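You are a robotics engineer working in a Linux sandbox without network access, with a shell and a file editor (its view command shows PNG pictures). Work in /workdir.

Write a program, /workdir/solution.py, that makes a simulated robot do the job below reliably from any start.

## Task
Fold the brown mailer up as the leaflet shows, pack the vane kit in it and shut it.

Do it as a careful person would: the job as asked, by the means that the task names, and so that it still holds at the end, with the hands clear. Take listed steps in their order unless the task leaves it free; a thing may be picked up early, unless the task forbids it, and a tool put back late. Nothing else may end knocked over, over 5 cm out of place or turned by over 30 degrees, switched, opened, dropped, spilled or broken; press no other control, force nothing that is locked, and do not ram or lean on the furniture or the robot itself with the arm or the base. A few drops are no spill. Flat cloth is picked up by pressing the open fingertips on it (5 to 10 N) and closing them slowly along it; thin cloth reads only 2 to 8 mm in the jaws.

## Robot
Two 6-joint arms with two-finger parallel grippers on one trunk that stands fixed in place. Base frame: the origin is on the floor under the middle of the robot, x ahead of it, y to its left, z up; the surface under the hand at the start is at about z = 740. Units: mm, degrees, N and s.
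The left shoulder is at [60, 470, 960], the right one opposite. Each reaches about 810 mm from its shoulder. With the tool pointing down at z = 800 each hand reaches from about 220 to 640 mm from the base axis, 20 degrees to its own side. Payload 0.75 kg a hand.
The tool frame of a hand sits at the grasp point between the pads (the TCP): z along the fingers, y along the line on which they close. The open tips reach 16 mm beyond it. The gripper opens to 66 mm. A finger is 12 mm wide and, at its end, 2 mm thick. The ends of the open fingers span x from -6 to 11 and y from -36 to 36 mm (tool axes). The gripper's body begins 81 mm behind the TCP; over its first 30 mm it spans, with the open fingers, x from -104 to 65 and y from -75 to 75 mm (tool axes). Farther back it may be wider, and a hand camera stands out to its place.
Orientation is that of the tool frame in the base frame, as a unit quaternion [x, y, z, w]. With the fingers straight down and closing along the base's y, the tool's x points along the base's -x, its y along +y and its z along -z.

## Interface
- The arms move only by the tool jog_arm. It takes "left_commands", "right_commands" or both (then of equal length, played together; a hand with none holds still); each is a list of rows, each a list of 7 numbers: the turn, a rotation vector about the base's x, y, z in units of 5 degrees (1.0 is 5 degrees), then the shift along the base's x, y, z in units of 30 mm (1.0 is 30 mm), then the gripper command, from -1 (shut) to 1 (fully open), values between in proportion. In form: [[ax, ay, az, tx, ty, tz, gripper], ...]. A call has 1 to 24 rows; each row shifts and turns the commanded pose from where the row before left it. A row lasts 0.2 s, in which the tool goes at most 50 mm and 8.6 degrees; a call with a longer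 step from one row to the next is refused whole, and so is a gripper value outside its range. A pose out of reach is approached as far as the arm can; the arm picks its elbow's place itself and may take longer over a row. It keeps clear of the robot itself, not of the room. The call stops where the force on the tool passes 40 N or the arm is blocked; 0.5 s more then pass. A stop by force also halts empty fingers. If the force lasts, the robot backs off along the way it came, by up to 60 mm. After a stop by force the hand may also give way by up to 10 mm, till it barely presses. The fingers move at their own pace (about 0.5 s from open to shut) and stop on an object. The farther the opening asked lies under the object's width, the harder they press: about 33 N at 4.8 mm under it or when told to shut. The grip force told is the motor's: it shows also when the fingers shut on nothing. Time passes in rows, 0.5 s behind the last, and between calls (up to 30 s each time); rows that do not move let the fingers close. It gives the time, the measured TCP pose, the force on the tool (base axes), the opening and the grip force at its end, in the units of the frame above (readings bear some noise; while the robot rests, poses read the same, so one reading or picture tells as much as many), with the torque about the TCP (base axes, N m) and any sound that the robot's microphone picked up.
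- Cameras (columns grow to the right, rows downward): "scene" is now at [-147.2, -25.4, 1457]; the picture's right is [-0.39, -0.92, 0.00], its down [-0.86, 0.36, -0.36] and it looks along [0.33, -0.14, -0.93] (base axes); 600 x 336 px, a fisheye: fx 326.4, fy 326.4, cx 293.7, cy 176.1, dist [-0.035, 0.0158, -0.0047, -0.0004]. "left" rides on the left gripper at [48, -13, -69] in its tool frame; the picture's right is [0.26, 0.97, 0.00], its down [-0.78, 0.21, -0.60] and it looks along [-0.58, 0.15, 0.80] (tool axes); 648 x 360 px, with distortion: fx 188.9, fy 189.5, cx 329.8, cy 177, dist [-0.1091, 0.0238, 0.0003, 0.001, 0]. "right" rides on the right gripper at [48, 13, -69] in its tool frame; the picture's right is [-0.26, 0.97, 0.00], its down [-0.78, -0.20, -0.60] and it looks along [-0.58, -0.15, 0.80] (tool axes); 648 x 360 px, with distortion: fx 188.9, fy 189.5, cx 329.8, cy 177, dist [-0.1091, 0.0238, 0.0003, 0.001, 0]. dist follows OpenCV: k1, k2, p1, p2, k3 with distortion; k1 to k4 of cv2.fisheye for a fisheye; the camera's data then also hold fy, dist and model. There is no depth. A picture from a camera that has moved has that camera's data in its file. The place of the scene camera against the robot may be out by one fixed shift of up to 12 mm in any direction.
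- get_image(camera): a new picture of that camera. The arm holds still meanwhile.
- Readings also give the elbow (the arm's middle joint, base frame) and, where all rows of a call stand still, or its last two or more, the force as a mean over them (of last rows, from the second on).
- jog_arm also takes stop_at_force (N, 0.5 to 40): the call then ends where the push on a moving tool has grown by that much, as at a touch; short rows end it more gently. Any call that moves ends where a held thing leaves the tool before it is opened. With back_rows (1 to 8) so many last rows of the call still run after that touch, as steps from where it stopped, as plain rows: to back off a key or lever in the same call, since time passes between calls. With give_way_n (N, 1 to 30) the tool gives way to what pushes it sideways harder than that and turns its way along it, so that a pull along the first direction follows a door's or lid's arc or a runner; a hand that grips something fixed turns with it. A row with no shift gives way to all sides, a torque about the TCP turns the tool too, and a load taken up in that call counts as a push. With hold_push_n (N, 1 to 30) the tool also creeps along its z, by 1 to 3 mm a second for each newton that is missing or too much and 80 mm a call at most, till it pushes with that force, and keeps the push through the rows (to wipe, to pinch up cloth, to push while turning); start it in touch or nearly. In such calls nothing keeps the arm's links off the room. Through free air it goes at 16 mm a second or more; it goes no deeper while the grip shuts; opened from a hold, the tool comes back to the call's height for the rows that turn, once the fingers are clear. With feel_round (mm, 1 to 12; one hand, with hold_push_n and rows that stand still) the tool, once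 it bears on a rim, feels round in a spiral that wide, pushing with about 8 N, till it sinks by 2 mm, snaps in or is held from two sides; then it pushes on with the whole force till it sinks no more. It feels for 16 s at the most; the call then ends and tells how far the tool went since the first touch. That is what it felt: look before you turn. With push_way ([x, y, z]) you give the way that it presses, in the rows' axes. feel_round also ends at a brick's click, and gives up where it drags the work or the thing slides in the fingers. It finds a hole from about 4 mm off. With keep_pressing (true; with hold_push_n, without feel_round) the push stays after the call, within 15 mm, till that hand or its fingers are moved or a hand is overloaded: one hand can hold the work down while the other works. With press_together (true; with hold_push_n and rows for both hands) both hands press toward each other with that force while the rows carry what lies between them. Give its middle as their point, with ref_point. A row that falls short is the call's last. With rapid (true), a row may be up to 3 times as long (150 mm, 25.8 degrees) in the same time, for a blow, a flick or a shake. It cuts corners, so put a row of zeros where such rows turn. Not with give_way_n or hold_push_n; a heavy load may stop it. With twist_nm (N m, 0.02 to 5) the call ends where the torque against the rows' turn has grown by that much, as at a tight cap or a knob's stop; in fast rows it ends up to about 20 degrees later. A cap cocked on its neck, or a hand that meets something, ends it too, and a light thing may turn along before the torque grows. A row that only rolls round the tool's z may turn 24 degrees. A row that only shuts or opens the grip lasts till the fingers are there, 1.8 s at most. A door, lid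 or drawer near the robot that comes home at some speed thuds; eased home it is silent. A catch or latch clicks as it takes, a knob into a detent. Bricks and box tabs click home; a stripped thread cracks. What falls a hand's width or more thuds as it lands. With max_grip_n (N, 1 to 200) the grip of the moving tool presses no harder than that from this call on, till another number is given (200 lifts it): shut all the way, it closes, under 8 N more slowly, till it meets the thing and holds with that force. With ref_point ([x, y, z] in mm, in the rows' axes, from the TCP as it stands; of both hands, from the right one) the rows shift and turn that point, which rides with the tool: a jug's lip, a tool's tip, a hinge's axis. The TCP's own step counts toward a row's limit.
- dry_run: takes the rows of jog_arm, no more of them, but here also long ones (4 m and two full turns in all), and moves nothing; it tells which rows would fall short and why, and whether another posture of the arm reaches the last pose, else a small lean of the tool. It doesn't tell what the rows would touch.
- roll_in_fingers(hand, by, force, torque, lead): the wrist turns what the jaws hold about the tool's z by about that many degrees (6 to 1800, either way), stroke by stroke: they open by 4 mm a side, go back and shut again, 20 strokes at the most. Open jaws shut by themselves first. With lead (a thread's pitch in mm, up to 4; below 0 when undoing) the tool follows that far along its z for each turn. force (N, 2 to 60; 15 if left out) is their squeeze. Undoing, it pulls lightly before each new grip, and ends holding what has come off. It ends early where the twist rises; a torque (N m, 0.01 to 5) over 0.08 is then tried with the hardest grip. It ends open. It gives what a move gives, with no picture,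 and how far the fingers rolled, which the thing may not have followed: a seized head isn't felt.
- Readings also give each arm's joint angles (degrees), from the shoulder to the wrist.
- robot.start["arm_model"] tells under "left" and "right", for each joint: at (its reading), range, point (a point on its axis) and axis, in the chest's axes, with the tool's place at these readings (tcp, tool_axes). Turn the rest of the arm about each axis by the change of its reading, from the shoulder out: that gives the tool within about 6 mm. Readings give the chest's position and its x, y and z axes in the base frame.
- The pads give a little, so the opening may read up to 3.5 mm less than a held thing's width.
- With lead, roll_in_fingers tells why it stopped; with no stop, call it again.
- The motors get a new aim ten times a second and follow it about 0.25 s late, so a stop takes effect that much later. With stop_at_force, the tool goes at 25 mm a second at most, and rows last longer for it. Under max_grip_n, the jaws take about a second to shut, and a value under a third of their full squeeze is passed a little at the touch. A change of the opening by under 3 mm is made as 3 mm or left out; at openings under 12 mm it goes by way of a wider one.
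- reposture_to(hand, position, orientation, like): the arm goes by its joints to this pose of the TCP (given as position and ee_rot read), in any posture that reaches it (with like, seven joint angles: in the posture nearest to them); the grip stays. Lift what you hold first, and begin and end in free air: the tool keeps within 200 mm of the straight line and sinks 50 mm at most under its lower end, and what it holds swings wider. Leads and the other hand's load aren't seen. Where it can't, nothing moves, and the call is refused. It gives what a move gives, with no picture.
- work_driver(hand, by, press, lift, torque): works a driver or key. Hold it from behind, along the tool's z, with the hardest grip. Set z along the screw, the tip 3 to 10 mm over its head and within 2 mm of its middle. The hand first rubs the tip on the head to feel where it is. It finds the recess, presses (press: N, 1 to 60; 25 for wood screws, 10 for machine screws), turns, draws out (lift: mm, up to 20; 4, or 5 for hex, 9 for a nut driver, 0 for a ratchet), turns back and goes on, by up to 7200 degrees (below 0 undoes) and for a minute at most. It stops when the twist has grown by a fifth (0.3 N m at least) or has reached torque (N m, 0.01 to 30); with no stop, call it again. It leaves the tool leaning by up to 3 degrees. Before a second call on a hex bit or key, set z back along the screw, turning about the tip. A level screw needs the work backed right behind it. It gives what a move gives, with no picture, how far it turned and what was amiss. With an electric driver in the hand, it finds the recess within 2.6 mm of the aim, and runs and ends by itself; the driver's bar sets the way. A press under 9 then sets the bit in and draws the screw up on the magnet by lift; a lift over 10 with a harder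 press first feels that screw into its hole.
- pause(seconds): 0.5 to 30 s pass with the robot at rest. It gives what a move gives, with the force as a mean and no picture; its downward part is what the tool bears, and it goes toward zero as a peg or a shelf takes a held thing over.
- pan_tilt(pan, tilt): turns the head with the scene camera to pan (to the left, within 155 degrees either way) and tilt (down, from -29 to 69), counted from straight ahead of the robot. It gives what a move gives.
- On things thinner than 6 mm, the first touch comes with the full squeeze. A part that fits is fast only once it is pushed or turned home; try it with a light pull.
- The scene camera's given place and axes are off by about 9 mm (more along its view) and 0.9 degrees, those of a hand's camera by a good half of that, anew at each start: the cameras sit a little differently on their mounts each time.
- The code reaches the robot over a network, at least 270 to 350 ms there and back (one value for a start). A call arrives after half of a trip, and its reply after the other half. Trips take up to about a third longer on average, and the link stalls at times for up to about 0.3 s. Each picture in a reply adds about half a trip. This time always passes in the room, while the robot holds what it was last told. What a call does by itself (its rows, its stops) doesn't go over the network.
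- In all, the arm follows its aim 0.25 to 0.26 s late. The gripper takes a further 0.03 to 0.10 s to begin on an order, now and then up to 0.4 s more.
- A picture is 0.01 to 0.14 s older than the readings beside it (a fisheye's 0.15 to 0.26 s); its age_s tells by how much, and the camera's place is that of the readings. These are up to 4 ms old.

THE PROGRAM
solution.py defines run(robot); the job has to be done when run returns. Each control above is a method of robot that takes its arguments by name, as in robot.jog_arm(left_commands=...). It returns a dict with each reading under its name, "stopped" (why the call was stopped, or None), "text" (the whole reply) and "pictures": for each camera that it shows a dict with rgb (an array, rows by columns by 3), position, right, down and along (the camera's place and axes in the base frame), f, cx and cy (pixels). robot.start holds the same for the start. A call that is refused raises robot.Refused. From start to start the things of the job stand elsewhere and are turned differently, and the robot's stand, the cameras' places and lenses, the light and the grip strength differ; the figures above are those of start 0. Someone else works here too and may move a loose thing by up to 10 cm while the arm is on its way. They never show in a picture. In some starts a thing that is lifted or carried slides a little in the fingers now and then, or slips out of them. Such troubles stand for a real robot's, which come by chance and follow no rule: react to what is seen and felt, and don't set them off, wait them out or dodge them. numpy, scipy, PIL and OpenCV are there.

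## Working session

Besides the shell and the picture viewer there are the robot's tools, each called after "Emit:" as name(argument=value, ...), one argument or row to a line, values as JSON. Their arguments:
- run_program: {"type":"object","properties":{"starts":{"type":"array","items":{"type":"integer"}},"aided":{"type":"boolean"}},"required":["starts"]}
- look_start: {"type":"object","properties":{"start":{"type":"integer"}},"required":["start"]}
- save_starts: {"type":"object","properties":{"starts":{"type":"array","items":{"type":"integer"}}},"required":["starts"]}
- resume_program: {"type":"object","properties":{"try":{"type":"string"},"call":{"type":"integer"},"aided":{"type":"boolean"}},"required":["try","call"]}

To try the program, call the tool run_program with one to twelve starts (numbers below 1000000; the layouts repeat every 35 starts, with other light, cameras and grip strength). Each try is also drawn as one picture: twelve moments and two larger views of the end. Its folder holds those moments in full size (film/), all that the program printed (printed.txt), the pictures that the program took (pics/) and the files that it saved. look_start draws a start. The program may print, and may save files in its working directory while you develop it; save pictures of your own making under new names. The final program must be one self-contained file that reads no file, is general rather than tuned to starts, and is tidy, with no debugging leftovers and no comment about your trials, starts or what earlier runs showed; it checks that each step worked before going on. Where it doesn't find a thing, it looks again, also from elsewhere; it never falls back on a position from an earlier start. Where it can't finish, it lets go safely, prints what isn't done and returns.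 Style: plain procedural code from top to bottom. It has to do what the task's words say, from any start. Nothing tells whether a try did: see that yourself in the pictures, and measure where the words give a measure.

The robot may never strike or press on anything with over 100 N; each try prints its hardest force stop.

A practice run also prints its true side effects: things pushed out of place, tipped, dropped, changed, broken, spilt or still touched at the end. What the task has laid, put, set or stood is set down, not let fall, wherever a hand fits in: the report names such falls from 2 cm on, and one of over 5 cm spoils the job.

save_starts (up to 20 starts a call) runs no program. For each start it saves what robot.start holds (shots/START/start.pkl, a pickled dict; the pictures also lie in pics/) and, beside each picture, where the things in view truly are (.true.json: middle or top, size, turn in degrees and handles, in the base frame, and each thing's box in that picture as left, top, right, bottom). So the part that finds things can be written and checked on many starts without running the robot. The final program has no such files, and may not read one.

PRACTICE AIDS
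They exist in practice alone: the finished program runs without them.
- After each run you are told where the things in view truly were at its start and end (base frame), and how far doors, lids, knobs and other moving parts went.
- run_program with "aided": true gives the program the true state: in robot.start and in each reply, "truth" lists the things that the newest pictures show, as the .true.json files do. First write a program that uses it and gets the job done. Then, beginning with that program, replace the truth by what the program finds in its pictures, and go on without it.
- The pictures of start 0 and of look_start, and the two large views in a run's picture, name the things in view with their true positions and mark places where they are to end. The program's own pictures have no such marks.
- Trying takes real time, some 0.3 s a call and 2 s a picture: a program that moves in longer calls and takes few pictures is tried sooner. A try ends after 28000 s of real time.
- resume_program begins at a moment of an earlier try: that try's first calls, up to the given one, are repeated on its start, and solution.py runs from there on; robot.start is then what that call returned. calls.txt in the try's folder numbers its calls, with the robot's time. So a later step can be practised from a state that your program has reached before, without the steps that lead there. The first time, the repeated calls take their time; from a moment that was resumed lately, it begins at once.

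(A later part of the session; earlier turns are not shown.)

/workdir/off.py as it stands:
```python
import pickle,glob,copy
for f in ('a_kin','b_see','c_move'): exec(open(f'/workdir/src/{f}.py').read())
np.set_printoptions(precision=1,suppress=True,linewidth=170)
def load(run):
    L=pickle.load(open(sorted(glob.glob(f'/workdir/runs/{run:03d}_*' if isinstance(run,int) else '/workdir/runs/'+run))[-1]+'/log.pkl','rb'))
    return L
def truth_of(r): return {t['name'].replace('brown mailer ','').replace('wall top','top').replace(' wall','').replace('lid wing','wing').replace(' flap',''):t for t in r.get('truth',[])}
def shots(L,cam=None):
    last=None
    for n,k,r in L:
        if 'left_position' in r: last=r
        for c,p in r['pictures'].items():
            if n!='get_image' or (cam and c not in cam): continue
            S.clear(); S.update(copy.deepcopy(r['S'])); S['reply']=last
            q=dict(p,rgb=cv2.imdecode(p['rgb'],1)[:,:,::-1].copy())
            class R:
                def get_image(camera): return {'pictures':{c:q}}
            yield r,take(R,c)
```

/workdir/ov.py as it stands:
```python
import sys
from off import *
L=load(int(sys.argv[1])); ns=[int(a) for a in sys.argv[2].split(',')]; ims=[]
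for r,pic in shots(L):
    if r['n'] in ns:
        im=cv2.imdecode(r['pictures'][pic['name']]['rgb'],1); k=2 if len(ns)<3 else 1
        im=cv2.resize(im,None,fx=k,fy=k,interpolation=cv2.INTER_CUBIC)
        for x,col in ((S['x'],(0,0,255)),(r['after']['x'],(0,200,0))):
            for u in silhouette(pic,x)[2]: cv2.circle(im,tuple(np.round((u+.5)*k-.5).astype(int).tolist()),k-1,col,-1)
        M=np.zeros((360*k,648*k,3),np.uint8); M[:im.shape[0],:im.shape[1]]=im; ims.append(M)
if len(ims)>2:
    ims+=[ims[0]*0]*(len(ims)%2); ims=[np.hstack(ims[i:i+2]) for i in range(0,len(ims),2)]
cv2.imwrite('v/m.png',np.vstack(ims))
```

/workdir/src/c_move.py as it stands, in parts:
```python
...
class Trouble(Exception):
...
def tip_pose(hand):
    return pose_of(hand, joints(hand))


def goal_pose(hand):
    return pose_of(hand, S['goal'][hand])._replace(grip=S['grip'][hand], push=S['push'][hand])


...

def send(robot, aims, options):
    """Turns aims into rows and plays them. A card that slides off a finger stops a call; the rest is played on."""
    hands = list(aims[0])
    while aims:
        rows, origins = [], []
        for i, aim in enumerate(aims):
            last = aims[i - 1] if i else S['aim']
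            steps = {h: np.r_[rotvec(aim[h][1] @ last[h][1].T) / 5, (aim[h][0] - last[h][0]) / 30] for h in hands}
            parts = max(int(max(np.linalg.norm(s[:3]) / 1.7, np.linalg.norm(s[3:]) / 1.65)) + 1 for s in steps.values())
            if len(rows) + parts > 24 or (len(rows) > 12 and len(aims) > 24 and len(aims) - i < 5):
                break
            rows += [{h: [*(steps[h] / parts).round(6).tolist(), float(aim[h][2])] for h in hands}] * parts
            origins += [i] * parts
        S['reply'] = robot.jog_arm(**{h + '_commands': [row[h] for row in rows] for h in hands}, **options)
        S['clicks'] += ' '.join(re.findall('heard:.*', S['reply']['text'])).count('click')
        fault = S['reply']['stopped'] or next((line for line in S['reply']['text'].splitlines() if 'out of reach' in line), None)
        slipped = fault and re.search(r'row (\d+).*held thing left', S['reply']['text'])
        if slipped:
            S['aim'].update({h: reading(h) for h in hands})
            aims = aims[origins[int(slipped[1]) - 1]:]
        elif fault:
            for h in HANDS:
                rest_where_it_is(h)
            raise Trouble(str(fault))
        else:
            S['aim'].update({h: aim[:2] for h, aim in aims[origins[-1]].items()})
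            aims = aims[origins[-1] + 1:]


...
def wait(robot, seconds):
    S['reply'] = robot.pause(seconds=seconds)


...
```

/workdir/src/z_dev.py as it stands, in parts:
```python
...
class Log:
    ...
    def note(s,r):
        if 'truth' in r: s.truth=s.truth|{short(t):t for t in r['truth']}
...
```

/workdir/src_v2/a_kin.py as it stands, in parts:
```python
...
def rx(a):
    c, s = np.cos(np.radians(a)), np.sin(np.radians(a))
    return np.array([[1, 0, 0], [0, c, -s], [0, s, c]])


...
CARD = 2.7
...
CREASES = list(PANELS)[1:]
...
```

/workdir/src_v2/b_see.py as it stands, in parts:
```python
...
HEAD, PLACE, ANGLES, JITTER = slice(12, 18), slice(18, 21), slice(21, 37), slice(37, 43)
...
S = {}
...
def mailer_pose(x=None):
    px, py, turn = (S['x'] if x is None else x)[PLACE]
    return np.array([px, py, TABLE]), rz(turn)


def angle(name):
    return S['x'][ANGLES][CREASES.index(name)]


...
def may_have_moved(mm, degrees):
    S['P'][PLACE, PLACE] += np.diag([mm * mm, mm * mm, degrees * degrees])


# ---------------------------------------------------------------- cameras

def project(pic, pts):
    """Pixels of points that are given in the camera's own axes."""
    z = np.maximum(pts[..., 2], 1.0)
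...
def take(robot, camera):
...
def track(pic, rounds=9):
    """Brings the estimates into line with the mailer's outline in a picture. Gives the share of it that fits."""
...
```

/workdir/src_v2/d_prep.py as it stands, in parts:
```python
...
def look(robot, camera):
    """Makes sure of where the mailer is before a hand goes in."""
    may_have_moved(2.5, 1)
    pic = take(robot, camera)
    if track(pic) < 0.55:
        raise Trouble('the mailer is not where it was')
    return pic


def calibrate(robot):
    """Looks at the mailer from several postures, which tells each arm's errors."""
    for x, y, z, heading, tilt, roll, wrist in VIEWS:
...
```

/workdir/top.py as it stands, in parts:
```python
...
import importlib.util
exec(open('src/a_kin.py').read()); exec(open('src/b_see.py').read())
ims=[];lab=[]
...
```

```bash
cd /workdir && python3 sm.py 74_55 210 226 F,B; python3 sm.py 74_36 160 170 F,B; python3 sm.py 74_44 163 172 F,B
```

```text
== 074_start55
210 raise_back:3 grasp_wall:8 F87 B38 M376,-25,-92 r[77 88 27] lag[1 -1 -2] F[2 -3 1] w44.0 
211 grasp_wall:9 settle:8 F87 B38 M376,-25,-92 r[75 89 28] lag[-1 0 -1] F[1 -3 0] w44.0 
212 raise_back:3 grasp_wall:10 F87 B41 M379,-24,-93 r[73 89 32] lag[-3 0 3] F[0 1 1] w4.8 
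213 raise_back:3 grasp_wall:11 F87 B52 M369,-28,-93 r[78 73 38] lag[2 -1 -4] F[-3 6 1] w4.4 
214 raise_back:4 overbend:2 F87 B81 M369,-28,-93 r[78 53 45] lag[2 1 0] F[-1 5 6] w4.4 
215 raise_back:4 overbend:7 F87 B120 M366,-28,-93 r[80 27 31] lag[4 -3 -9] F[-2 4 10] w2.0 
216 raise_back:4 overbend:8 F87 B135 M363,-29,-92 r[81 19 25] lag[5 5 0] F[2 4 23] w5.6 
217 overbend:11 wait:1 F87 B137 M362,-30,-92 
218 raise_back:4 overbend:14 F87 B86 M375,-24,-93/6 r[76 50 46] lag[0 -1 1] F[2 -3 2] w2.4 
219 raise_back:4 overbend:15 F87 B79 M373,-25,-93 r[75 51 47] lag[-1 -1 1] F[2 -4 1] w27.6 
220 overbend:16 lift_off:3 F87 B79 M373,-25,-93 r[88 51 53] lag[0 -1 -2] F[-3 3 -3] w27.6 
221 overbend:16 lift_off:4 F87 B79 M370,-26,-95 r[115 51 97] lag[0 -1 -1] F[-3 4 -3] w27.6 
222 survey:2 go_home:5 F87 B79 M369,-26,-96 r[115 53 129] lag[0 1 -1] F[-1 0 -3] w27.6 
223 go_home:6 travel:10 F87 B79 M369,-26,-96 r[99 -3 356] lag[1 -3 2] F[0 1 -3] w27.6 
224 travel:11 reposture:3 M369,-26,-96 
225 go_home:6 travel:13 M369,-26,-96 r[291 -34 229] lag[-2 0 -1] F[-3 2 0] w65.6 
226 raise_back:5 survey:6 M369,-26,-96 scene est[368.3 -21.3 -96.2] F82 B79 0.95 0.95 >fold_ears ('right',)
== 074_start36
160 raise_back:3 grasp_wall:11 F87 B58 M373,-5,-90 r[76 75 41] lag[0 1 -1] F[-4 7 5] w2.4 
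161 raise_back:4 overbend:2 F87 B86 M372,-5,-90 r[77 53 48] lag[1 0 2] F[-2 4 9] w2.4 
162 raise_back:4 overbend:7 F87 B121 M373,-5,-89 r[78 27 40] lag[2 -3 -1] F[2 -2 16] w2.2 
163 raise_back:4 overbend:8 F87 B139 M373,-5,-89 r[78 16 30] lag[2 4 3] F[-1 3 23] w5.9 
164 overbend:10 bear_down:6 F87 B141 M373,-5,-89 r[78 14 28] lag[2 3 2] F[-2 3 22] w6.3 
165 overbend:10 bear_down:6 F87 B143 M372,-5,-89 r[78 13 27] lag[2 2 1] F[-3 3 25] w7.0 
166 overbend:11 wait:1 F87 B148 M372,-5,-89 
167 raise_back:4 overbend:14 F87 B90 M374,-4,-90/1 r[76 49 48] lag[0 -2 0] F[2 -3 1] w2.6 
168 raise_back:4 overbend:15 F87 B87 M374,-4,-89 r[76 52 47] lag[0 0 0] F[2 -5 2] w28.1 
169 overbend:16 lift_off:3 F87 B87 M374,-4,-89 r[89 51 53] lag[2 -2 -5] F[-2 4 -2] w28.1 
170 overbend:16 lift_off:4 F87 B87 M374,-4,-89 r[114 50 97] lag[0 -3 -3] F[-2 4 -3] w28.1 
== 074_start44
163 raise_back:3 grasp_wall:11 F88 B52 M368,-21,-91 r[78 72 36] lag[2 -2 -6] F[-3 6 0] w4.4 
164 raise_back:4 overbend:2 F88 B78 M368,-21,-91 r[79 53 45] lag[3 1 0] F[-3 6 5] w4.8 
165 raise_back:4 overbend:7 F88 B120 M371,-22,-89 r[78 28 39] lag[2 -3 0] F[3 -3 19] w2.0 
166 raise_back:4 overbend:8 F88 B138 M371,-22,-89 r[78 17 28] lag[2 3 4] F[0 4 22] w6.0 
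167 overbend:10 bear_down:6 F88 B140 M371,-22,-89 r[78 16 27] lag[2 2 2] F[-3 5 23] w6.6 
168 overbend:10 bear_down:6 F88 B142 M371,-22,-89 r[78 15 27] lag[2 1 2] F[-3 4 24] w7.0 
169 overbend:11 wait:1 F88 B146 M370,-22,-88 
170 raise_back:4 overbend:14 F88 B90 M376,-20,-89/2 r[76 52 47] lag[0 1 2] F[1 -2 2] w2.2 
171 raise_back:4 overbend:15 F88 B85 M375,-20,-89 r[76 53 47] lag[0 1 2] F[1 -4 2] w28.4 
172 overbend:16 lift_off:3 F88 B85 M375,-20,-89 r[89 51 52] lag[1 -1 -2] F[-3 4 -3] w28.4 
```

```bash
cd /workdir && sed -i "s/L=load(int(sys.argv\[1\]))/L=load(int(sys.argv[1]) if sys.argv[1].isdigit() else sys.argv[1])/" ov.py && python3 sm.py 74_47 470 482 F,B,L,T,lw,rw | cut -c1-170; python3 sm.py 74_47 505 510 F,B,L,T,lw,rw | cut -c1-170;  python3 ov.py 074_start47 480,509
```

```text
== 074_start47
470 fold_wing:19 F90 B90 L-0 T0 lw-1 rw99 M353,20,-86 l[-27 52 222] lag[1 0 -1] F[4 5 0] w29.8 >fold_wing ('left',)
471 survey:2 go_home:5 F90 B90 L-0 T0 lw-1 rw99 M353,20,-86 l[-27 52 223] lag[1 0 0] F[4 4 0] w29.8 r[134 45 139] lag[1 0 -1] F[-2 3 -2] w40.3 
472 go_home:6 travel:13 F90 B90 L-0 T0 lw-1 rw99 M353,20,-86 l[-300 -13 236] lag[1 3 6] F[2 3 0] w65.7 r[317 -53 234] lag[-1 -1 4] F[-2 5 2] w65.9 
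473 fold_wing:7 survey:6 F90 B90 L-0 T0 lw-1 rw99 M353,20,-86 scene est[362.3 12.7 -86.9] F92 B86 L-0 T-0 lw0 rw98 0.85
474 fold_wing:9 travel:13 F90 B90 L-0 T0 lw-1 rw99 M353,20,-86 r[28 51 226] lag[0 -2 3] F[4 -5 -1] w44.3 
475 fold_wing:10 look:3 F90 B90 L-0 T0 lw-1 rw99 M353,20,-86 right est[355.1 11.4 -88.9] F92 B86 L-0 T-0 lw0 rw99 0.68
476 fold_wing:11 F90 B90 L-0 T0 lw-1 rw99 M353,20,-86 r[-12 53 144] lag[0 1 1] F[6 -5 0] w35.3 
477 fold_wing:13 F90 B90 L0 T0 lw-1 rw99 M345,21,-87 r[-13 55 144] lag[-1 2 1] F[-1 2 6] w1.9 
478 fold_wing:15 F90 B90 L0 T0 lw-1 rw99 M345,21,-87 r[-13 55 144] lag[-1 2 1] F[-3 4 15] w1.9 
479 fold_flap:4 travel:13 F90 B90 L0 T0 lw-1 rw99 M345,21,-87 l[-138 117 155] lag[0 0 -1] F[-1 -6 1] w45.8 
480 fold_flap:5 look:3 F90 B90 L0 T0 lw-1 M345,21,-87 left est[353.2 16.7 -87. ] F92 B86 L-0 T-0 lw0 rw99 0.51 TROUBLE the mailer is not where it was
481 draw_back:12 F90 B90 L0 T0 lw-1 M345,21,-87 l[-128 124 156] lag[1 2 1] F[-2 -6 1] w65.5 
482 draw_back:12 F90 B90 L0 T0 lw-1 M345,21,-87 r[-5 54 137] lag[1 1 -7] F[-1 0 1] w21.9 
== 074_start47
505 fold_wing:11 F90 B90 L0 T0 lw-1 rw99 M367,10,-88 r[-12 53 142] lag[0 0 -1] F[7 -5 0] w37.0 
506 fold_wing:13 F90 B90 L1 T0 lw-1 rw99 M360,11,-90 r[-13 54 142] lag[-1 2 -1] F[0 1 3] w1.7 
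507 fold_wing:15 F90 B90 L1 T0 lw-1 rw99 M360,11,-90 r[-13 54 142] lag[-1 2 -1] F[-3 3 10] w1.7 
508 fold_flap:4 travel:13 F90 B91 L1 T0 lw-1 rw99 M360,11,-90 l[-138 116 154] lag[0 -1 -1] F[-1 -7 1] w45.8 
509 fold_flap:5 look:3 F90 B91 L1 T0 lw-1 M360,11,-90 left est[366.1 8.5 -89.8] F95 B86 L-0 T-0 lw0 rw98 0.51 TROUBLE the mailer is not where it was
510 draw_back:12 F90 B91 L1 T0 lw-1 M360,11,-90 l[-129 121 154] lag[0 0 -1] F[-2 -5 1] w65.9 
```

View /workdir/v/m.png

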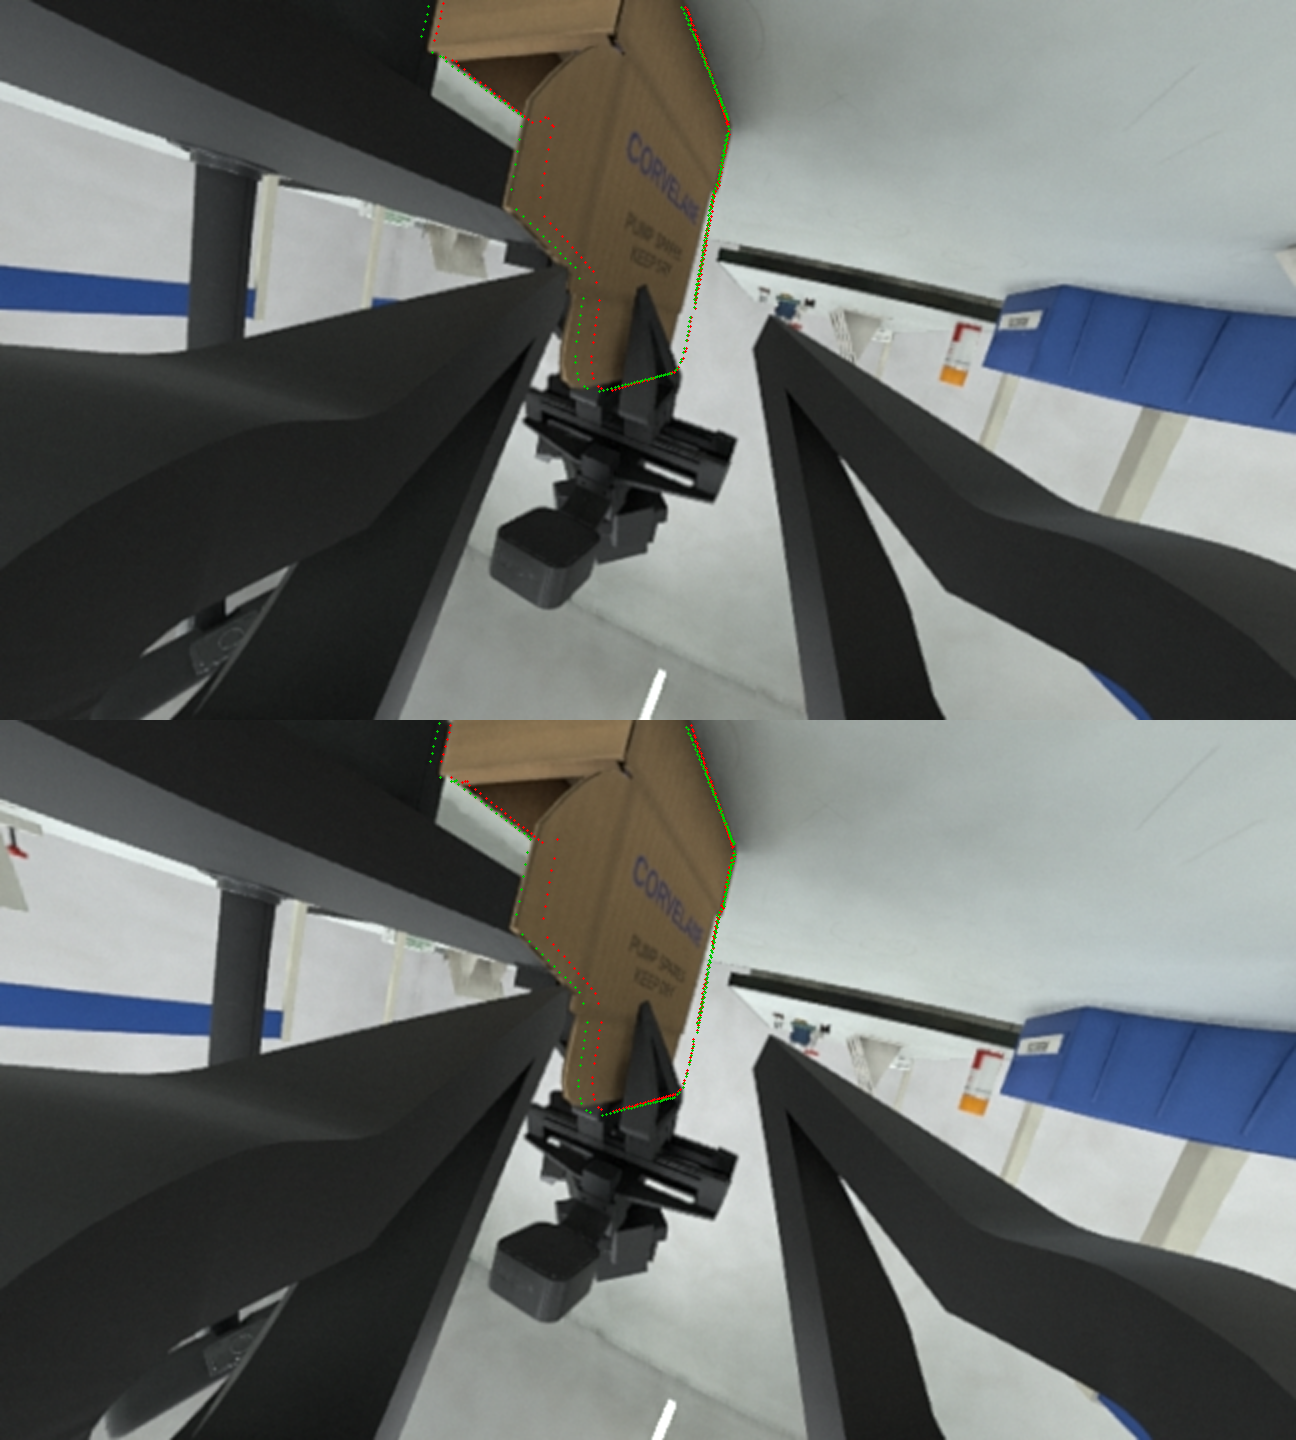

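```bash
cd /workdir && ls runs | tail -22 | tr '\n' ' '; python3 - <<'E'
from off import *
L=load(68)
print([(r['n'],r['where'][-1]) for n,k,r in L[-26:]])
def geom(l,t,ins,r):
    end=np.array([0,53,54.25])+rx(l)@[0,0,101.6]
    rear=np.array([0,53,54.25])+rx(l)@[0,CARD/2,101.6-ins]
    front=end+rx(l+t)@[0,CARD/2,r]
    tip=end+rx(l+t)@[0,0,46.5]
    d=rear-front
    return f'L{l} T{t} in{ins} r{r}: open {np.linalg.norm(d):.1f} turn {np.degrees(np.arctan2(d[2],d[1])):.1f} front {front[1:]} tucktip {tip[1:]} face {180+np.degrees(np.arctan2(d[2],d[1]))-l-t:.0f}'
for a in ((52,75,34,28),(52,100,38,27),(54,122,38,27),(62,122,38,27),(68,120,38,26),(74,116,38,25),(77,100,38,19),(77,96,36,14),(62,102,32,28),(62,125,38,27),(62,128,36,27)): print(geom(*a))
E
```

```text
058_start9 059_start9 060_start9 061_start9 062_start9 063_start9 064_start9 065_start9 066_start9 067_start9 068_start9 069_start36 069_start44 069_start47 070_start36 071_start36 072_start36 073_start44 074_start36 074_start44 074_start47 074_start55 Traceback (most recent call last):
  File "<stdin>", line 3, in <module>
KeyError: 'where'
```

```bash
cd /workdir && python3 - <<'E'
from off import *
L=load(68)
for n,k,r in L[-22:]:
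    T=truth_of(r)
    if 'right_position' in r and 'lid' in T:
        S.clear(); S.update(r['S']); S['reply']=r
        try:
            o,R=mailer_pose(); p=tip_pose('right').place
            print(r['n'],[round(T[x]['now']) for x in ('front','back','lid','tuck') if x in T],np.round(R.T@(p-o)),np.round(R.T@(p-goal_pose('right').place)),np.round(R.T@r['right_ft_force']),r['right_gripper_width'])
        except Exception as e: print(r['n'],[round(T[x]['now']) for x in ('front','back','lid','tuck') if x in T],r['right_position'],r['right_ft_force'],r['right_gripper_width'])
def geom(l,t,ins,r):
    end=np.array([0,53,54.25])+rx(l)@[0,0,101.6]
    rear=np.array([0,53,54.25])+rx(l)@[0,CARD/2,101.6-ins]
    front=end+rx(l+t)@[0,CARD/2,r]
    tip=end+rx(l+t)@[0,0,46.5]
    d=rear-front
    return f'L{l} T{t} in{ins} r{r}: open {np.linalg.norm(d):.1f} turn {np.degrees(np.arctan2(d[2],d[1])):.1f} front {front[1:]} tucktip {tip[1:]} face {180+np.degrees(np.arctan2(d[2],d[1]))-l-t:.0f}'
for a in ((52,75,34,28),(52,100,38,27),(54,122,38,27),(62,122,38,27),(68,120,38,26),(74,116,38,25),(77,100,38,19),(77,96,36,14),(62,102,32,28),(62,125,38,27),(62,128,36,27)): print(geom(*a))
E
```

```text
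475 [90, 91, 62, 105] [-13. -28.  80.] [ 2. -4. -6.] [-4.  0.  0.] 37.8
476 [90, 91, 70, 103] [-12. -31.  70.] [ 3. -3. -5.] [-1. -0.  5.] 37.8
477 [90, 91, 81, 98] [-12. -36.  59.] [ 3. -4. -9.] [ 2. -2.  2.] 38.1
478 [90, 91, 82, 97] [ -9. -45.  58.] [ 6.  1. -8.] [ 4. -1.  3.] 60.5
479 [89, 91, 88, 92] [ -9. -50.  55.] [ 6. -0. -8.] [ 4. -1.  3.] 60.5
480 [89, 91, 88, 91] [-11. -50.  57.] [ 4.  1. -8.] [ 1. -1. -3.] 60.2
481 [89, 91, 91, 88] [-12. -50.  51.] [ 3.  1. -4.] [-2.  1.  4.] 60.5
482 [89, 91, 91, 88] [-12. -50.  51.] [ 3.  1. -5.] [-2.  1. 15.] 60.5
483 [89, 91, 91, 88] [-12. -50.  51.] [ 3.  1. -5.] [-2.  1. 15.] 60.5
484 [89, 91, 91, 88] [-10. -51.  66.] [ 0.  0. -3.] [-5.  3. -2.] 60.2
485 [89, 91, 91, 88] [ -4. -53.  91.] [-1. -0. -3.] [-6.  4. -1.] 60.2
486 [89, 91, 91, 88] [ -3. -53.  91.] [ 0. -0. -3.] [-6.  3. -1.] 60.2
487 [89, 91, 91, 88] [ -3. -53.  91.] [ 1. -0. -2.] [-5.  3. -2.] 60.2
488 [89, 91, 91, 88] [ -3. -53. 127.] [ 0. -0. -3.] [-1. -0. -1.] 60.2
489 [89, 91, 91, 88] [305. -77. 235.] [ 1. -1.  5.] [-1.  0. -1.] 66.1
492 [89, 91, 91, 88] [305. -89. 237.] [ 2. -1.  7.] [-1.  1. -2.] 66.1
493 [89, 91, 91, 88] [305. -88. 237.] [ 2. -1.  7.] [-1.  2.  1.] 66.1
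494 [89, 91, 91, 88] [305. -88. 237.] [ 2. -1.  7.] [-1.  0.  0.] 66.1
L52 T75 in34 r28: open 51.0 turn -4.6 front [-50.2 101. ] tucktip [-64.2  88.8] face 48
L52 T100 in38 r27: open 44.7 turn 1.1 front [-40.9  93.6] tucktip [-48.9  75.7] face 29
L54 T122 in38 r27: open 35.2 turn 9.1 front [-32.4  87.1] tucktip [-32.4  67.6] face 13
L62 T122 in38 r27: open 35.2 turn 17.1 front [-36.2  74.9] tucktip [-33.5  55.6] face 13
L68 T120 in38 r26: open 35.9 turn 21.2 front [-38.9  66.4] tucktip [-34.7  46.3] face 13
L74 T116 in38 r25: open 37.3 turn 24.8 front [-41.7  57.4] tucktip [-36.6  36.5] face 15
L77 T100 in38 r19: open 41.4 turn 16.4 front [-48.3  58.2] tucktip [-48.4  30.7] face 19
L77 T96 in36 r14: open 39.1 turn 10.2 front [-49.   63.4] tucktip [-51.7  31. ] face 17
L62 T102 in32 r28: open 40.0 turn 18.5 front [-45.7  75.4] tucktip [-49.5  57.2] face 35
L62 T125 in38 r27: open 33.8 turn 17.7 front [-34.8  75. ] tucktip [-31.   55.8] face 11
L62 T128 in36 r27: open 31.1 turn 20.9 front [-33.3  75.1] tucktip [-28.6  56.2] face 11
```

```bash
cd /workdir && python3 sm.py 74_44 278 285 B,ro,rt,ri | cut -c1-150; python3 sm.py 74_44 299 318 B,ro,rt,ri | cut -c1-150; python3 sm.py 74_47 381 386 B,ro,rt,ri | cut -c1-150
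```

```text
== 074_start44
278 roll_side:9 raise_side:10 B88 ro1 rt1 ri0 M385,7,-90/10 r[184 2 18] lag[0 -1 -1] F[0 3 -3] w0.0 
279 roll_side:9 raise_side:11 B88 ro30 rt11 ri10 M385,5,-90 l[-38 -50 29] lag[-1 1 0] F[-9 -4 14] w1.8 r[168 7 53] lag[3 1 -3] F[0 5 -4] w0.0 
280 roll_side:9 raise_side:12 B88 ro90 rt74 ri11 M386,4,-90 r[73 15 50] lag[1 3 14] F[4 -2 3] w51.2 
281 roll_side:9 raise_side:12 B88 ro90 rt99 ri12 M386,4,-90 r[71 13 37] lag[-1 0 1] F[4 -1 4] w45.2 
282 roll_side:12 B88 ro90 rt99 ri54 M387,5,-89 r[79 14 26] lag[-1 1 2] F[1 -2 2] w23.8 STOP stopped in row 4 (right hand): the held thing left
283 roll_side:12 B88 ro90 rt99 ri54 M387,4,-89 r[79 13 27] lag[-1 0 3] F[3 -2 0] w24.2 
284 pinch_side:1 pinch_side:3 B88 ro89 rt89 ri75 M387,4,-89/1 r[83 14 28] lag[-2 1 3] F[-5 2 -3] w17.2 
285 pinch_side:1 pinch_side:5 B88 ro89 rt88 ri76 M387,4,-89/1 r[83 14 29] lag[-2 1 4] F[-5 2 -3] w17.2 
== 074_start44
299 draw_back:18 reposture:3 ro51 rt56 ri44 M388,1,-88 >roll_side ('right',)
300 roll_side:3 survey:6 ro51 rt56 ri44 M388,1,-88 scene est[393.2 0.5 -88.6] B85 ro52 rt52 ri54 0.82 0.82
301 hold:4 travel:13 B88 ri44 M388,1,-88 l[-87 -60 84] lag[-5 -6 -5] F[-2 -2 2] w39.8 
302 hold:5 look:3 B88 ri44 M388,1,-88 left est[392.2 -3.5 -89.1] B85 ro53 rt50 ri49 0.82
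303 roll_side:7 hold:6 B88 ro51 ri44 M388,1,-88 l[-38 -56 26] lag[-2 -3 -3] F[-3 -2 2] w30.8 
304 hold:7 settle:8 B88 ro51 ri44 M388,1,-88 l[-37 -54 27] lag[-1 -1 -2] F[0 0 1] w30.8 
305 hold:7 settle:8 B88 ro51 ri44 M388,1,-88 l[-36 -53 28] lag[0 0 -1] F[-1 -1 -1] w30.8 
306 roll_side:7 hold:8 B88 ro51 ri44 M390,1,-88/1 l[-35 -51 29] lag[1 2 -1] F[0 0 1] w1.8 
307 roll_side:7 hold:9 B88 ro51 ri44 M390,3,-88 l[-36 -51 28] lag[0 1 -1] F[-2 -3 10] w1.8 
308 travel:11 reposture:3 B88 ro51 ri44 M390,3,-88 
309 retake_side:3 travel:13 B88 ro51 rt56 ri44 M390,3,-88 r[175 11 86] lag[1 -1 -1] F[0 1 2] w65.6 
310 retake_side:4 look:3 B88 ro51 rt56 ri44 M390,3,-88 right est[383.8 -4.5 -89.4] B85 ro53 rt50 ri49 0.70
311 roll_side:11 retake_side:5 B90 ro78 rt50 ri70 M390,2,-88 r[72 12 40] lag[0 -1 4] F[1 -1 7] w47.6 
312 roll_side:12 B92 ro88 rt-5 ri129 M390,2,-88 r[70 11 39] lag[-10 -1 15] F[2 -5 16] w36.0 
313 pinch_side:1 pinch_side:3 B91 ro91 rt52 ri125 M391,3,-88 r[82 13 30] lag[-3 0 5] F[-6 3 1] w8.4 
314 pinch_side:1 pinch_side:5 B92 ro90 rt57 ri122 M391,3,-88 r[82 13 29] lag[-3 1 4] F[-5 0 2] w8.4 
315 pinch_side:1 pinch_side:6 B91 ro90 rt61 ri118 M391,3,-88 r[83 12 27] lag[-3 0 2] F[-9 4 17] w8.6 
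316 pinch_side:1 pinch_side:5 B91 ro90 rt62 ri117 M391,1,-88 r[84 10 25] lag[-1 -3 0] F[-4 0 -1] w8.6 
317 pinch_side:1 pinch_side:6 B91 ro90 rt63 ri117 M390,1,-89 r[84 9 23] lag[-1 -3 -2] F[-7 3 10] w9.0 
318 pinch_side:1 pinch_side:7 B91 ro90 rt59 ri111 M390,1,-89 r[90 8 18] lag[5 -4 -7] F[2 -1 14] w33.4 
== 074_start47
381 roll_side:7 hold:9 B88 ro51 ri42 M365,3,-88 l[-38 -55 25] lag[-2 -2 -4] F[-6 -4 9] w1.7 
382 travel:11 reposture:3 B88 ro51 ri42 M365,2,-88 
383 retake_side:3 travel:13 B88 ro51 rt56 ri42 M366,2,-88 r[174 11 86] lag[1 -1 0] F[3 -2 2] w65.9 
384 retake_side:4 look:3 B88 ro51 rt56 ri42 M366,2,-88 right est[367.9 -8.1 -89.6] B86 ro53 rt49 ri48 0.77
385 roll_side:11 retake_side:5 B88 ro80 rt69 ri52 M366,2,-88 r[71 14 38] lag[0 1 2] F[4 -2 4] w46.9 
386 roll_side:12 B88 ro89 rt92 ri66 M366,2,-88 r[78 13 26] lag[-2 0 2] F[3 -1 2] w22.0 
```

```bash
cd /workdir && cp -r src src_v3 && python3 - <<'E'
import re
def sub(f,a,b,n=1):
    s=open(f).read(); assert s.count(a)>=1,(f,a); assert n!=1 or s.count(a)==1,(f,a,s.count(a)); open(f,'w').write(s.replace(a,b))
# --- see
sub('src/b_see.py','''    S['P'][PLACE, PLACE] += np.diag([mm * mm, mm * mm, degrees * degrees])
''','''    S['P'][PLACE, PLACE] += np.diag([mm * mm, mm * mm, degrees * degrees])


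def may_have_bent(degrees):
    if angle('front') > 20:
        S['P'][ANGLES, ANGLES] += np.eye(len(CREASES)) * degrees**2
''')
# --- move
sub('src/c_move.py','''        S['reply'] = robot.jog_arm(**{h + '_commands': [row[h] for row in rows] for h in hands}, **options)
        S['clicks'] += ' '.join(re.findall('heard:.*', S['reply']['text'])).count('click')
''','''        note(robot.jog_arm(**{h + '_commands': [row[h] for row in rows] for h in hands}, **options))
''')
sub('src/c_move.py','''def send(robot, aims, options):''','''def note(reply):
    S['reply'] = reply
    S['clicks'] += ' '.join(re.findall('heard:.*', reply['text'])).count('click')


def send(robot, aims, options):''')
sub('src/c_move.py',"    S['reply'] = robot.pause(seconds=seconds)","    note(robot.pause(seconds=seconds))")
# --- prep
sub('src/d_prep.py','''    may_have_moved(2.5, 1)
    pic = take(robot, camera)
    if track(pic) < 0.55:
        raise Trouble('the mailer is not where it was')
    return pic
''','''    may_have_moved(2.5, 1)
    may_have_bent(0.6)
    pic = take(robot, camera)
    if track(pic) < 0.62:
        may_have_moved(7, 3)
        may_have_bent(4)
        if track(pic) < 0.55:
            raise Trouble('the mailer is not where it was')
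''')
E
cat > t_look.py <<'E'
from off import *
import sys
exec(open('src/d_prep.py').read())
for s in sys.argv[1:]:
    L=load(s); T={}; out=[]
    for n,k,r in L: r['T']=T=T|truth_of(r)
    for r,pic in shots(L):
        if not r['where'][-1].startswith('look:'): continue
        old=float(r['marks'][0]); m=r['T']['brown mailer']; tr=np.r_[m['centre'][:2],m['yaw']]
        may_have_bent(0.6); a=track(pic); b=0
        if a<0.62:
            may_have_moved(7,3); may_have_bent(4); b=track(pic)
        err={c:S['x'][ANGLES][i]-r['T'][c]['now'] for i,c in enumerate(CREASES)}
        if min(old,a)<0.7 or np.abs(S['x'][PLACE]-r['after']['x'][PLACE]).max()>1.5: print(s[-2:],r['n'],r['where'][-2],f'{old:.2f} {a:.2f} {b:.2f}',r['after']['x'][PLACE]-tr,S['x'][PLACE]-tr,' '.join(f"{''.join(w[0] for w in c.split())}{v:.0f}" for c,v in err.items() if abs(v)>6))
E
time python3 t_look.py 074_start36 074_start44 074_start47 074_start55
```

```text
36 178 hold:5 0.68 0.70 0.00 [ 5.3 -1.2 -1.4] [ 5.2 -0.9 -1.5] lfe11 lbe12 rfe11 rbe10
36 183 fold_flap:5 0.77 0.85 0.00 [ 9.9 -0.9  0.2] [ 6.1 -0.8 -0.5] lfe11 lbe12 rfe11 rbe10
36 207 fold_flap:5 0.61 0.83 0.00 [13.7 -6.  -1.3] [ 8.  -3.8 -0.2] lfe11 lbe12
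36 234 raise_side:5 0.69 0.93 0.00 [11.  -4.2 -0.1] [ 7.9 -1.2 -0.7] 
36 279 raise_side:5 0.95 0.94 0.00 [ 7.1 -3.  -0.1] [ 8.9 -3.5 -0.1] lt9 li-10
36 311 retake_side:4 0.78 0.85 0.00 [ 6.9 -6.5 -1.1] [ 9.7 -5.8 -1. ] lt8 li-10 rt-7 ri6
36 333 steady:6 0.72 0.96 0.00 [ 5.8 -1.3 -1.1] [ 8.7 -2.3 -0.8] lt7 li-10 rt16
36 368 fold_flap:5 0.66 0.92 0.00 [ 6.8 -0.1 -1.7] [ 7.3 -0.3 -1.6] lt7 li-10 rt16
36 380 fold_wing:10 0.92 0.93 0.00 [ 3.1 -3.5 -1.6] [ 6.7 -4.1 -1.1] lt6 li-10 rt16
36 385 fold_flap:5 0.58 0.93 0.00 [ 5.  -0.9  0.9] [ 5.8 -3.1  0.3] lt7 li-10 rt16
44 122 grasp_wall:7 0.88 0.87 0.00 [ 6.4  2.8 -1.4] [ 4.7  3.  -0.7] 
44 158 grasp_wall:7 0.89 0.87 0.00 [ 3.6  3.8 -0.1] [ 3.5  2.3 -0.3] f-9 lfe11 rfe12
44 187 fold_flap:5 0.80 0.83 0.00 [ 9.1  2.3 -0.4] [ 5.8  1.2 -0.9] lfe11 lbe8 rfe12 rbe8
44 211 fold_flap:5 0.72 0.84 0.00 [ 6.2 -4.2 -1.2] [ 2.5 -0.5 -0.6] lfe11 lbe8
44 236 raise_side:5 0.93 0.95 0.00 [ 4.  -1.3 -0.2] [ 2.1 -1.3 -0.2] 
44 275 raise_side:5 0.67 0.95 0.00 [ 1.3 -0.7  0.6] [ 1.7 -1.8 -0.6] lt7 li-7 lfe6
44 310 retake_side:4 0.70 0.73 0.00 [-6.2 -7.5 -1.4] [-1.1 -6.  -0.8] li-7 lfe6 rt-7 rfe6
44 337 retake_side:4 0.43 0.42 0.86 [ 3.9 -4.6 -0.5] [ 6.  -4.  -0.4] li-7 lfe6 rt21 ri-21 rfe7
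44 358 retake_side:4 0.40 0.67 0.00 [ 2.4 -1.3 -1. ] [-4.2 -4.  -1.4] li-7 lfe6 rt22 ri-21 rfe7
47 153 grasp_wall:7 0.52 0.52 0.65 [-9.5 32.8 -0. ] [-10.6  32.8   0. ] f27 ro7 rt-9 ri-9
47 264 fold_flap:5 0.83 0.88 0.00 [10.7 -3.8 -0.4] [ 8.3 -5.2 -0.7] lfe8 lbe9 rfe8 rbe7
47 289 fold_flap:5 0.69 0.82 0.00 [ 14.7 -10.5  -1.8] [ 9.1 -6.5 -0.7] lfe8 lbe10
47 314 raise_side:5 0.84 0.94 0.00 [12.6 -5.6 -1.4] [10.3 -5.1 -1.4] 
47 349 raise_side:5 0.84 0.95 0.00 [ 6.  -7.7 -0.5] [ 9.4 -7.6 -0.7] lt6 li-8
47 384 retake_side:4 0.77 0.86 0.00 [  1.9 -10.1  -1.6] [ 7.1 -8.7 -1.2] lt6 li-8 rt-7 ri6 rfe8
47 406 steady:6 0.67 0.95 0.00 [ 6.6 -6.3 -3.1] [ 7.7 -7.  -2.1] li-7 rt14 rfe8
47 434 fold_wing:10 0.89 0.91 0.00 [ 2.7 -8.4 -1. ] [ 6.3 -6.7 -1.5] li-7 rt13 rfe8
47 441 fold_flap:5 0.69 0.93 0.00 [ 11.3 -10.5  -0.4] [ 11.  -13.1  -1.1] li-7 rt13 rfe8
47 457 fold_wing:10 0.66 0.92 0.00 [-0.7 -8.7 -0.9] [ 5.9 -7.9 -1.4] li-7 rt13 rfe9
47 463 fold_flap:5 0.69 0.94 0.00 [10.4 -9.  -0.6] [ 9.6 -9.2 -1.2] li-7 rt12 rfe9
47 475 fold_wing:10 0.68 0.92 0.00 [ 2.1 -8.6 -2.9] [ 7.5 -8.3 -2. ] li-7 rt12 rfe9
47 480 fold_flap:5 0.51 0.92 0.00 [ 8.2 -4.3 -0. ] [ 8.9 -5.6 -0.8] li-7 rt12 rfe9
47 504 fold_wing:10 0.64 0.93 0.00 [-0.3 -6.3 -3.6] [ 6.6 -7.5 -2.1] li-7 rt11 rfe9
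47 509 fold_flap:5 0.51 0.92 0.00 [ 6.1 -2.5  0.2] [ 6.6 -4.1 -0.8] li-7 rt11 rfe9
47 522 fold_wing:10 0.51 0.92 0.00 [-1.8 -2.8 -3.1] [ 4.  -7.4 -1.5] li-7 rt11 rfe9
47 532 fold_wing:10 0.57 0.88 0.00 [-2.3 -3.5 -3. ] [ 2.8 -7.8 -1.6] li-7 rt11 rfe10
47 537 fold_flap:5 0.63 0.92 0.00 [ 5.3 -0.5 -0.1] [ 7.2 -4.9 -1.7] li-7 rt11 rfe10
55 127 grasp_wall:7 0.49 0.51 0.68 [-19.   34.2   0.5] [-20.   35.3   1.1] f24 rt-9 ri-8 rw-7
55 235 fold_flap:5 0.88 0.88 0.00 [ 6.2  3.9 -0.5] [ 4.4  3.4 -0.8] lfe9 rfe12
55 259 fold_flap:5 0.83 0.84 0.00 [2.6 0.7 0.1] [1.1 1.8 0.4] lfe9
55 389 retake_side:4 0.88 0.91 0.00 [ 5.4  2.6 -0.1] [2.1 3.5 0.1] lt17 li-13 lfe8 lbe9
real	0m33.989s
user	0m33.645s
sys	0m0.167s
```

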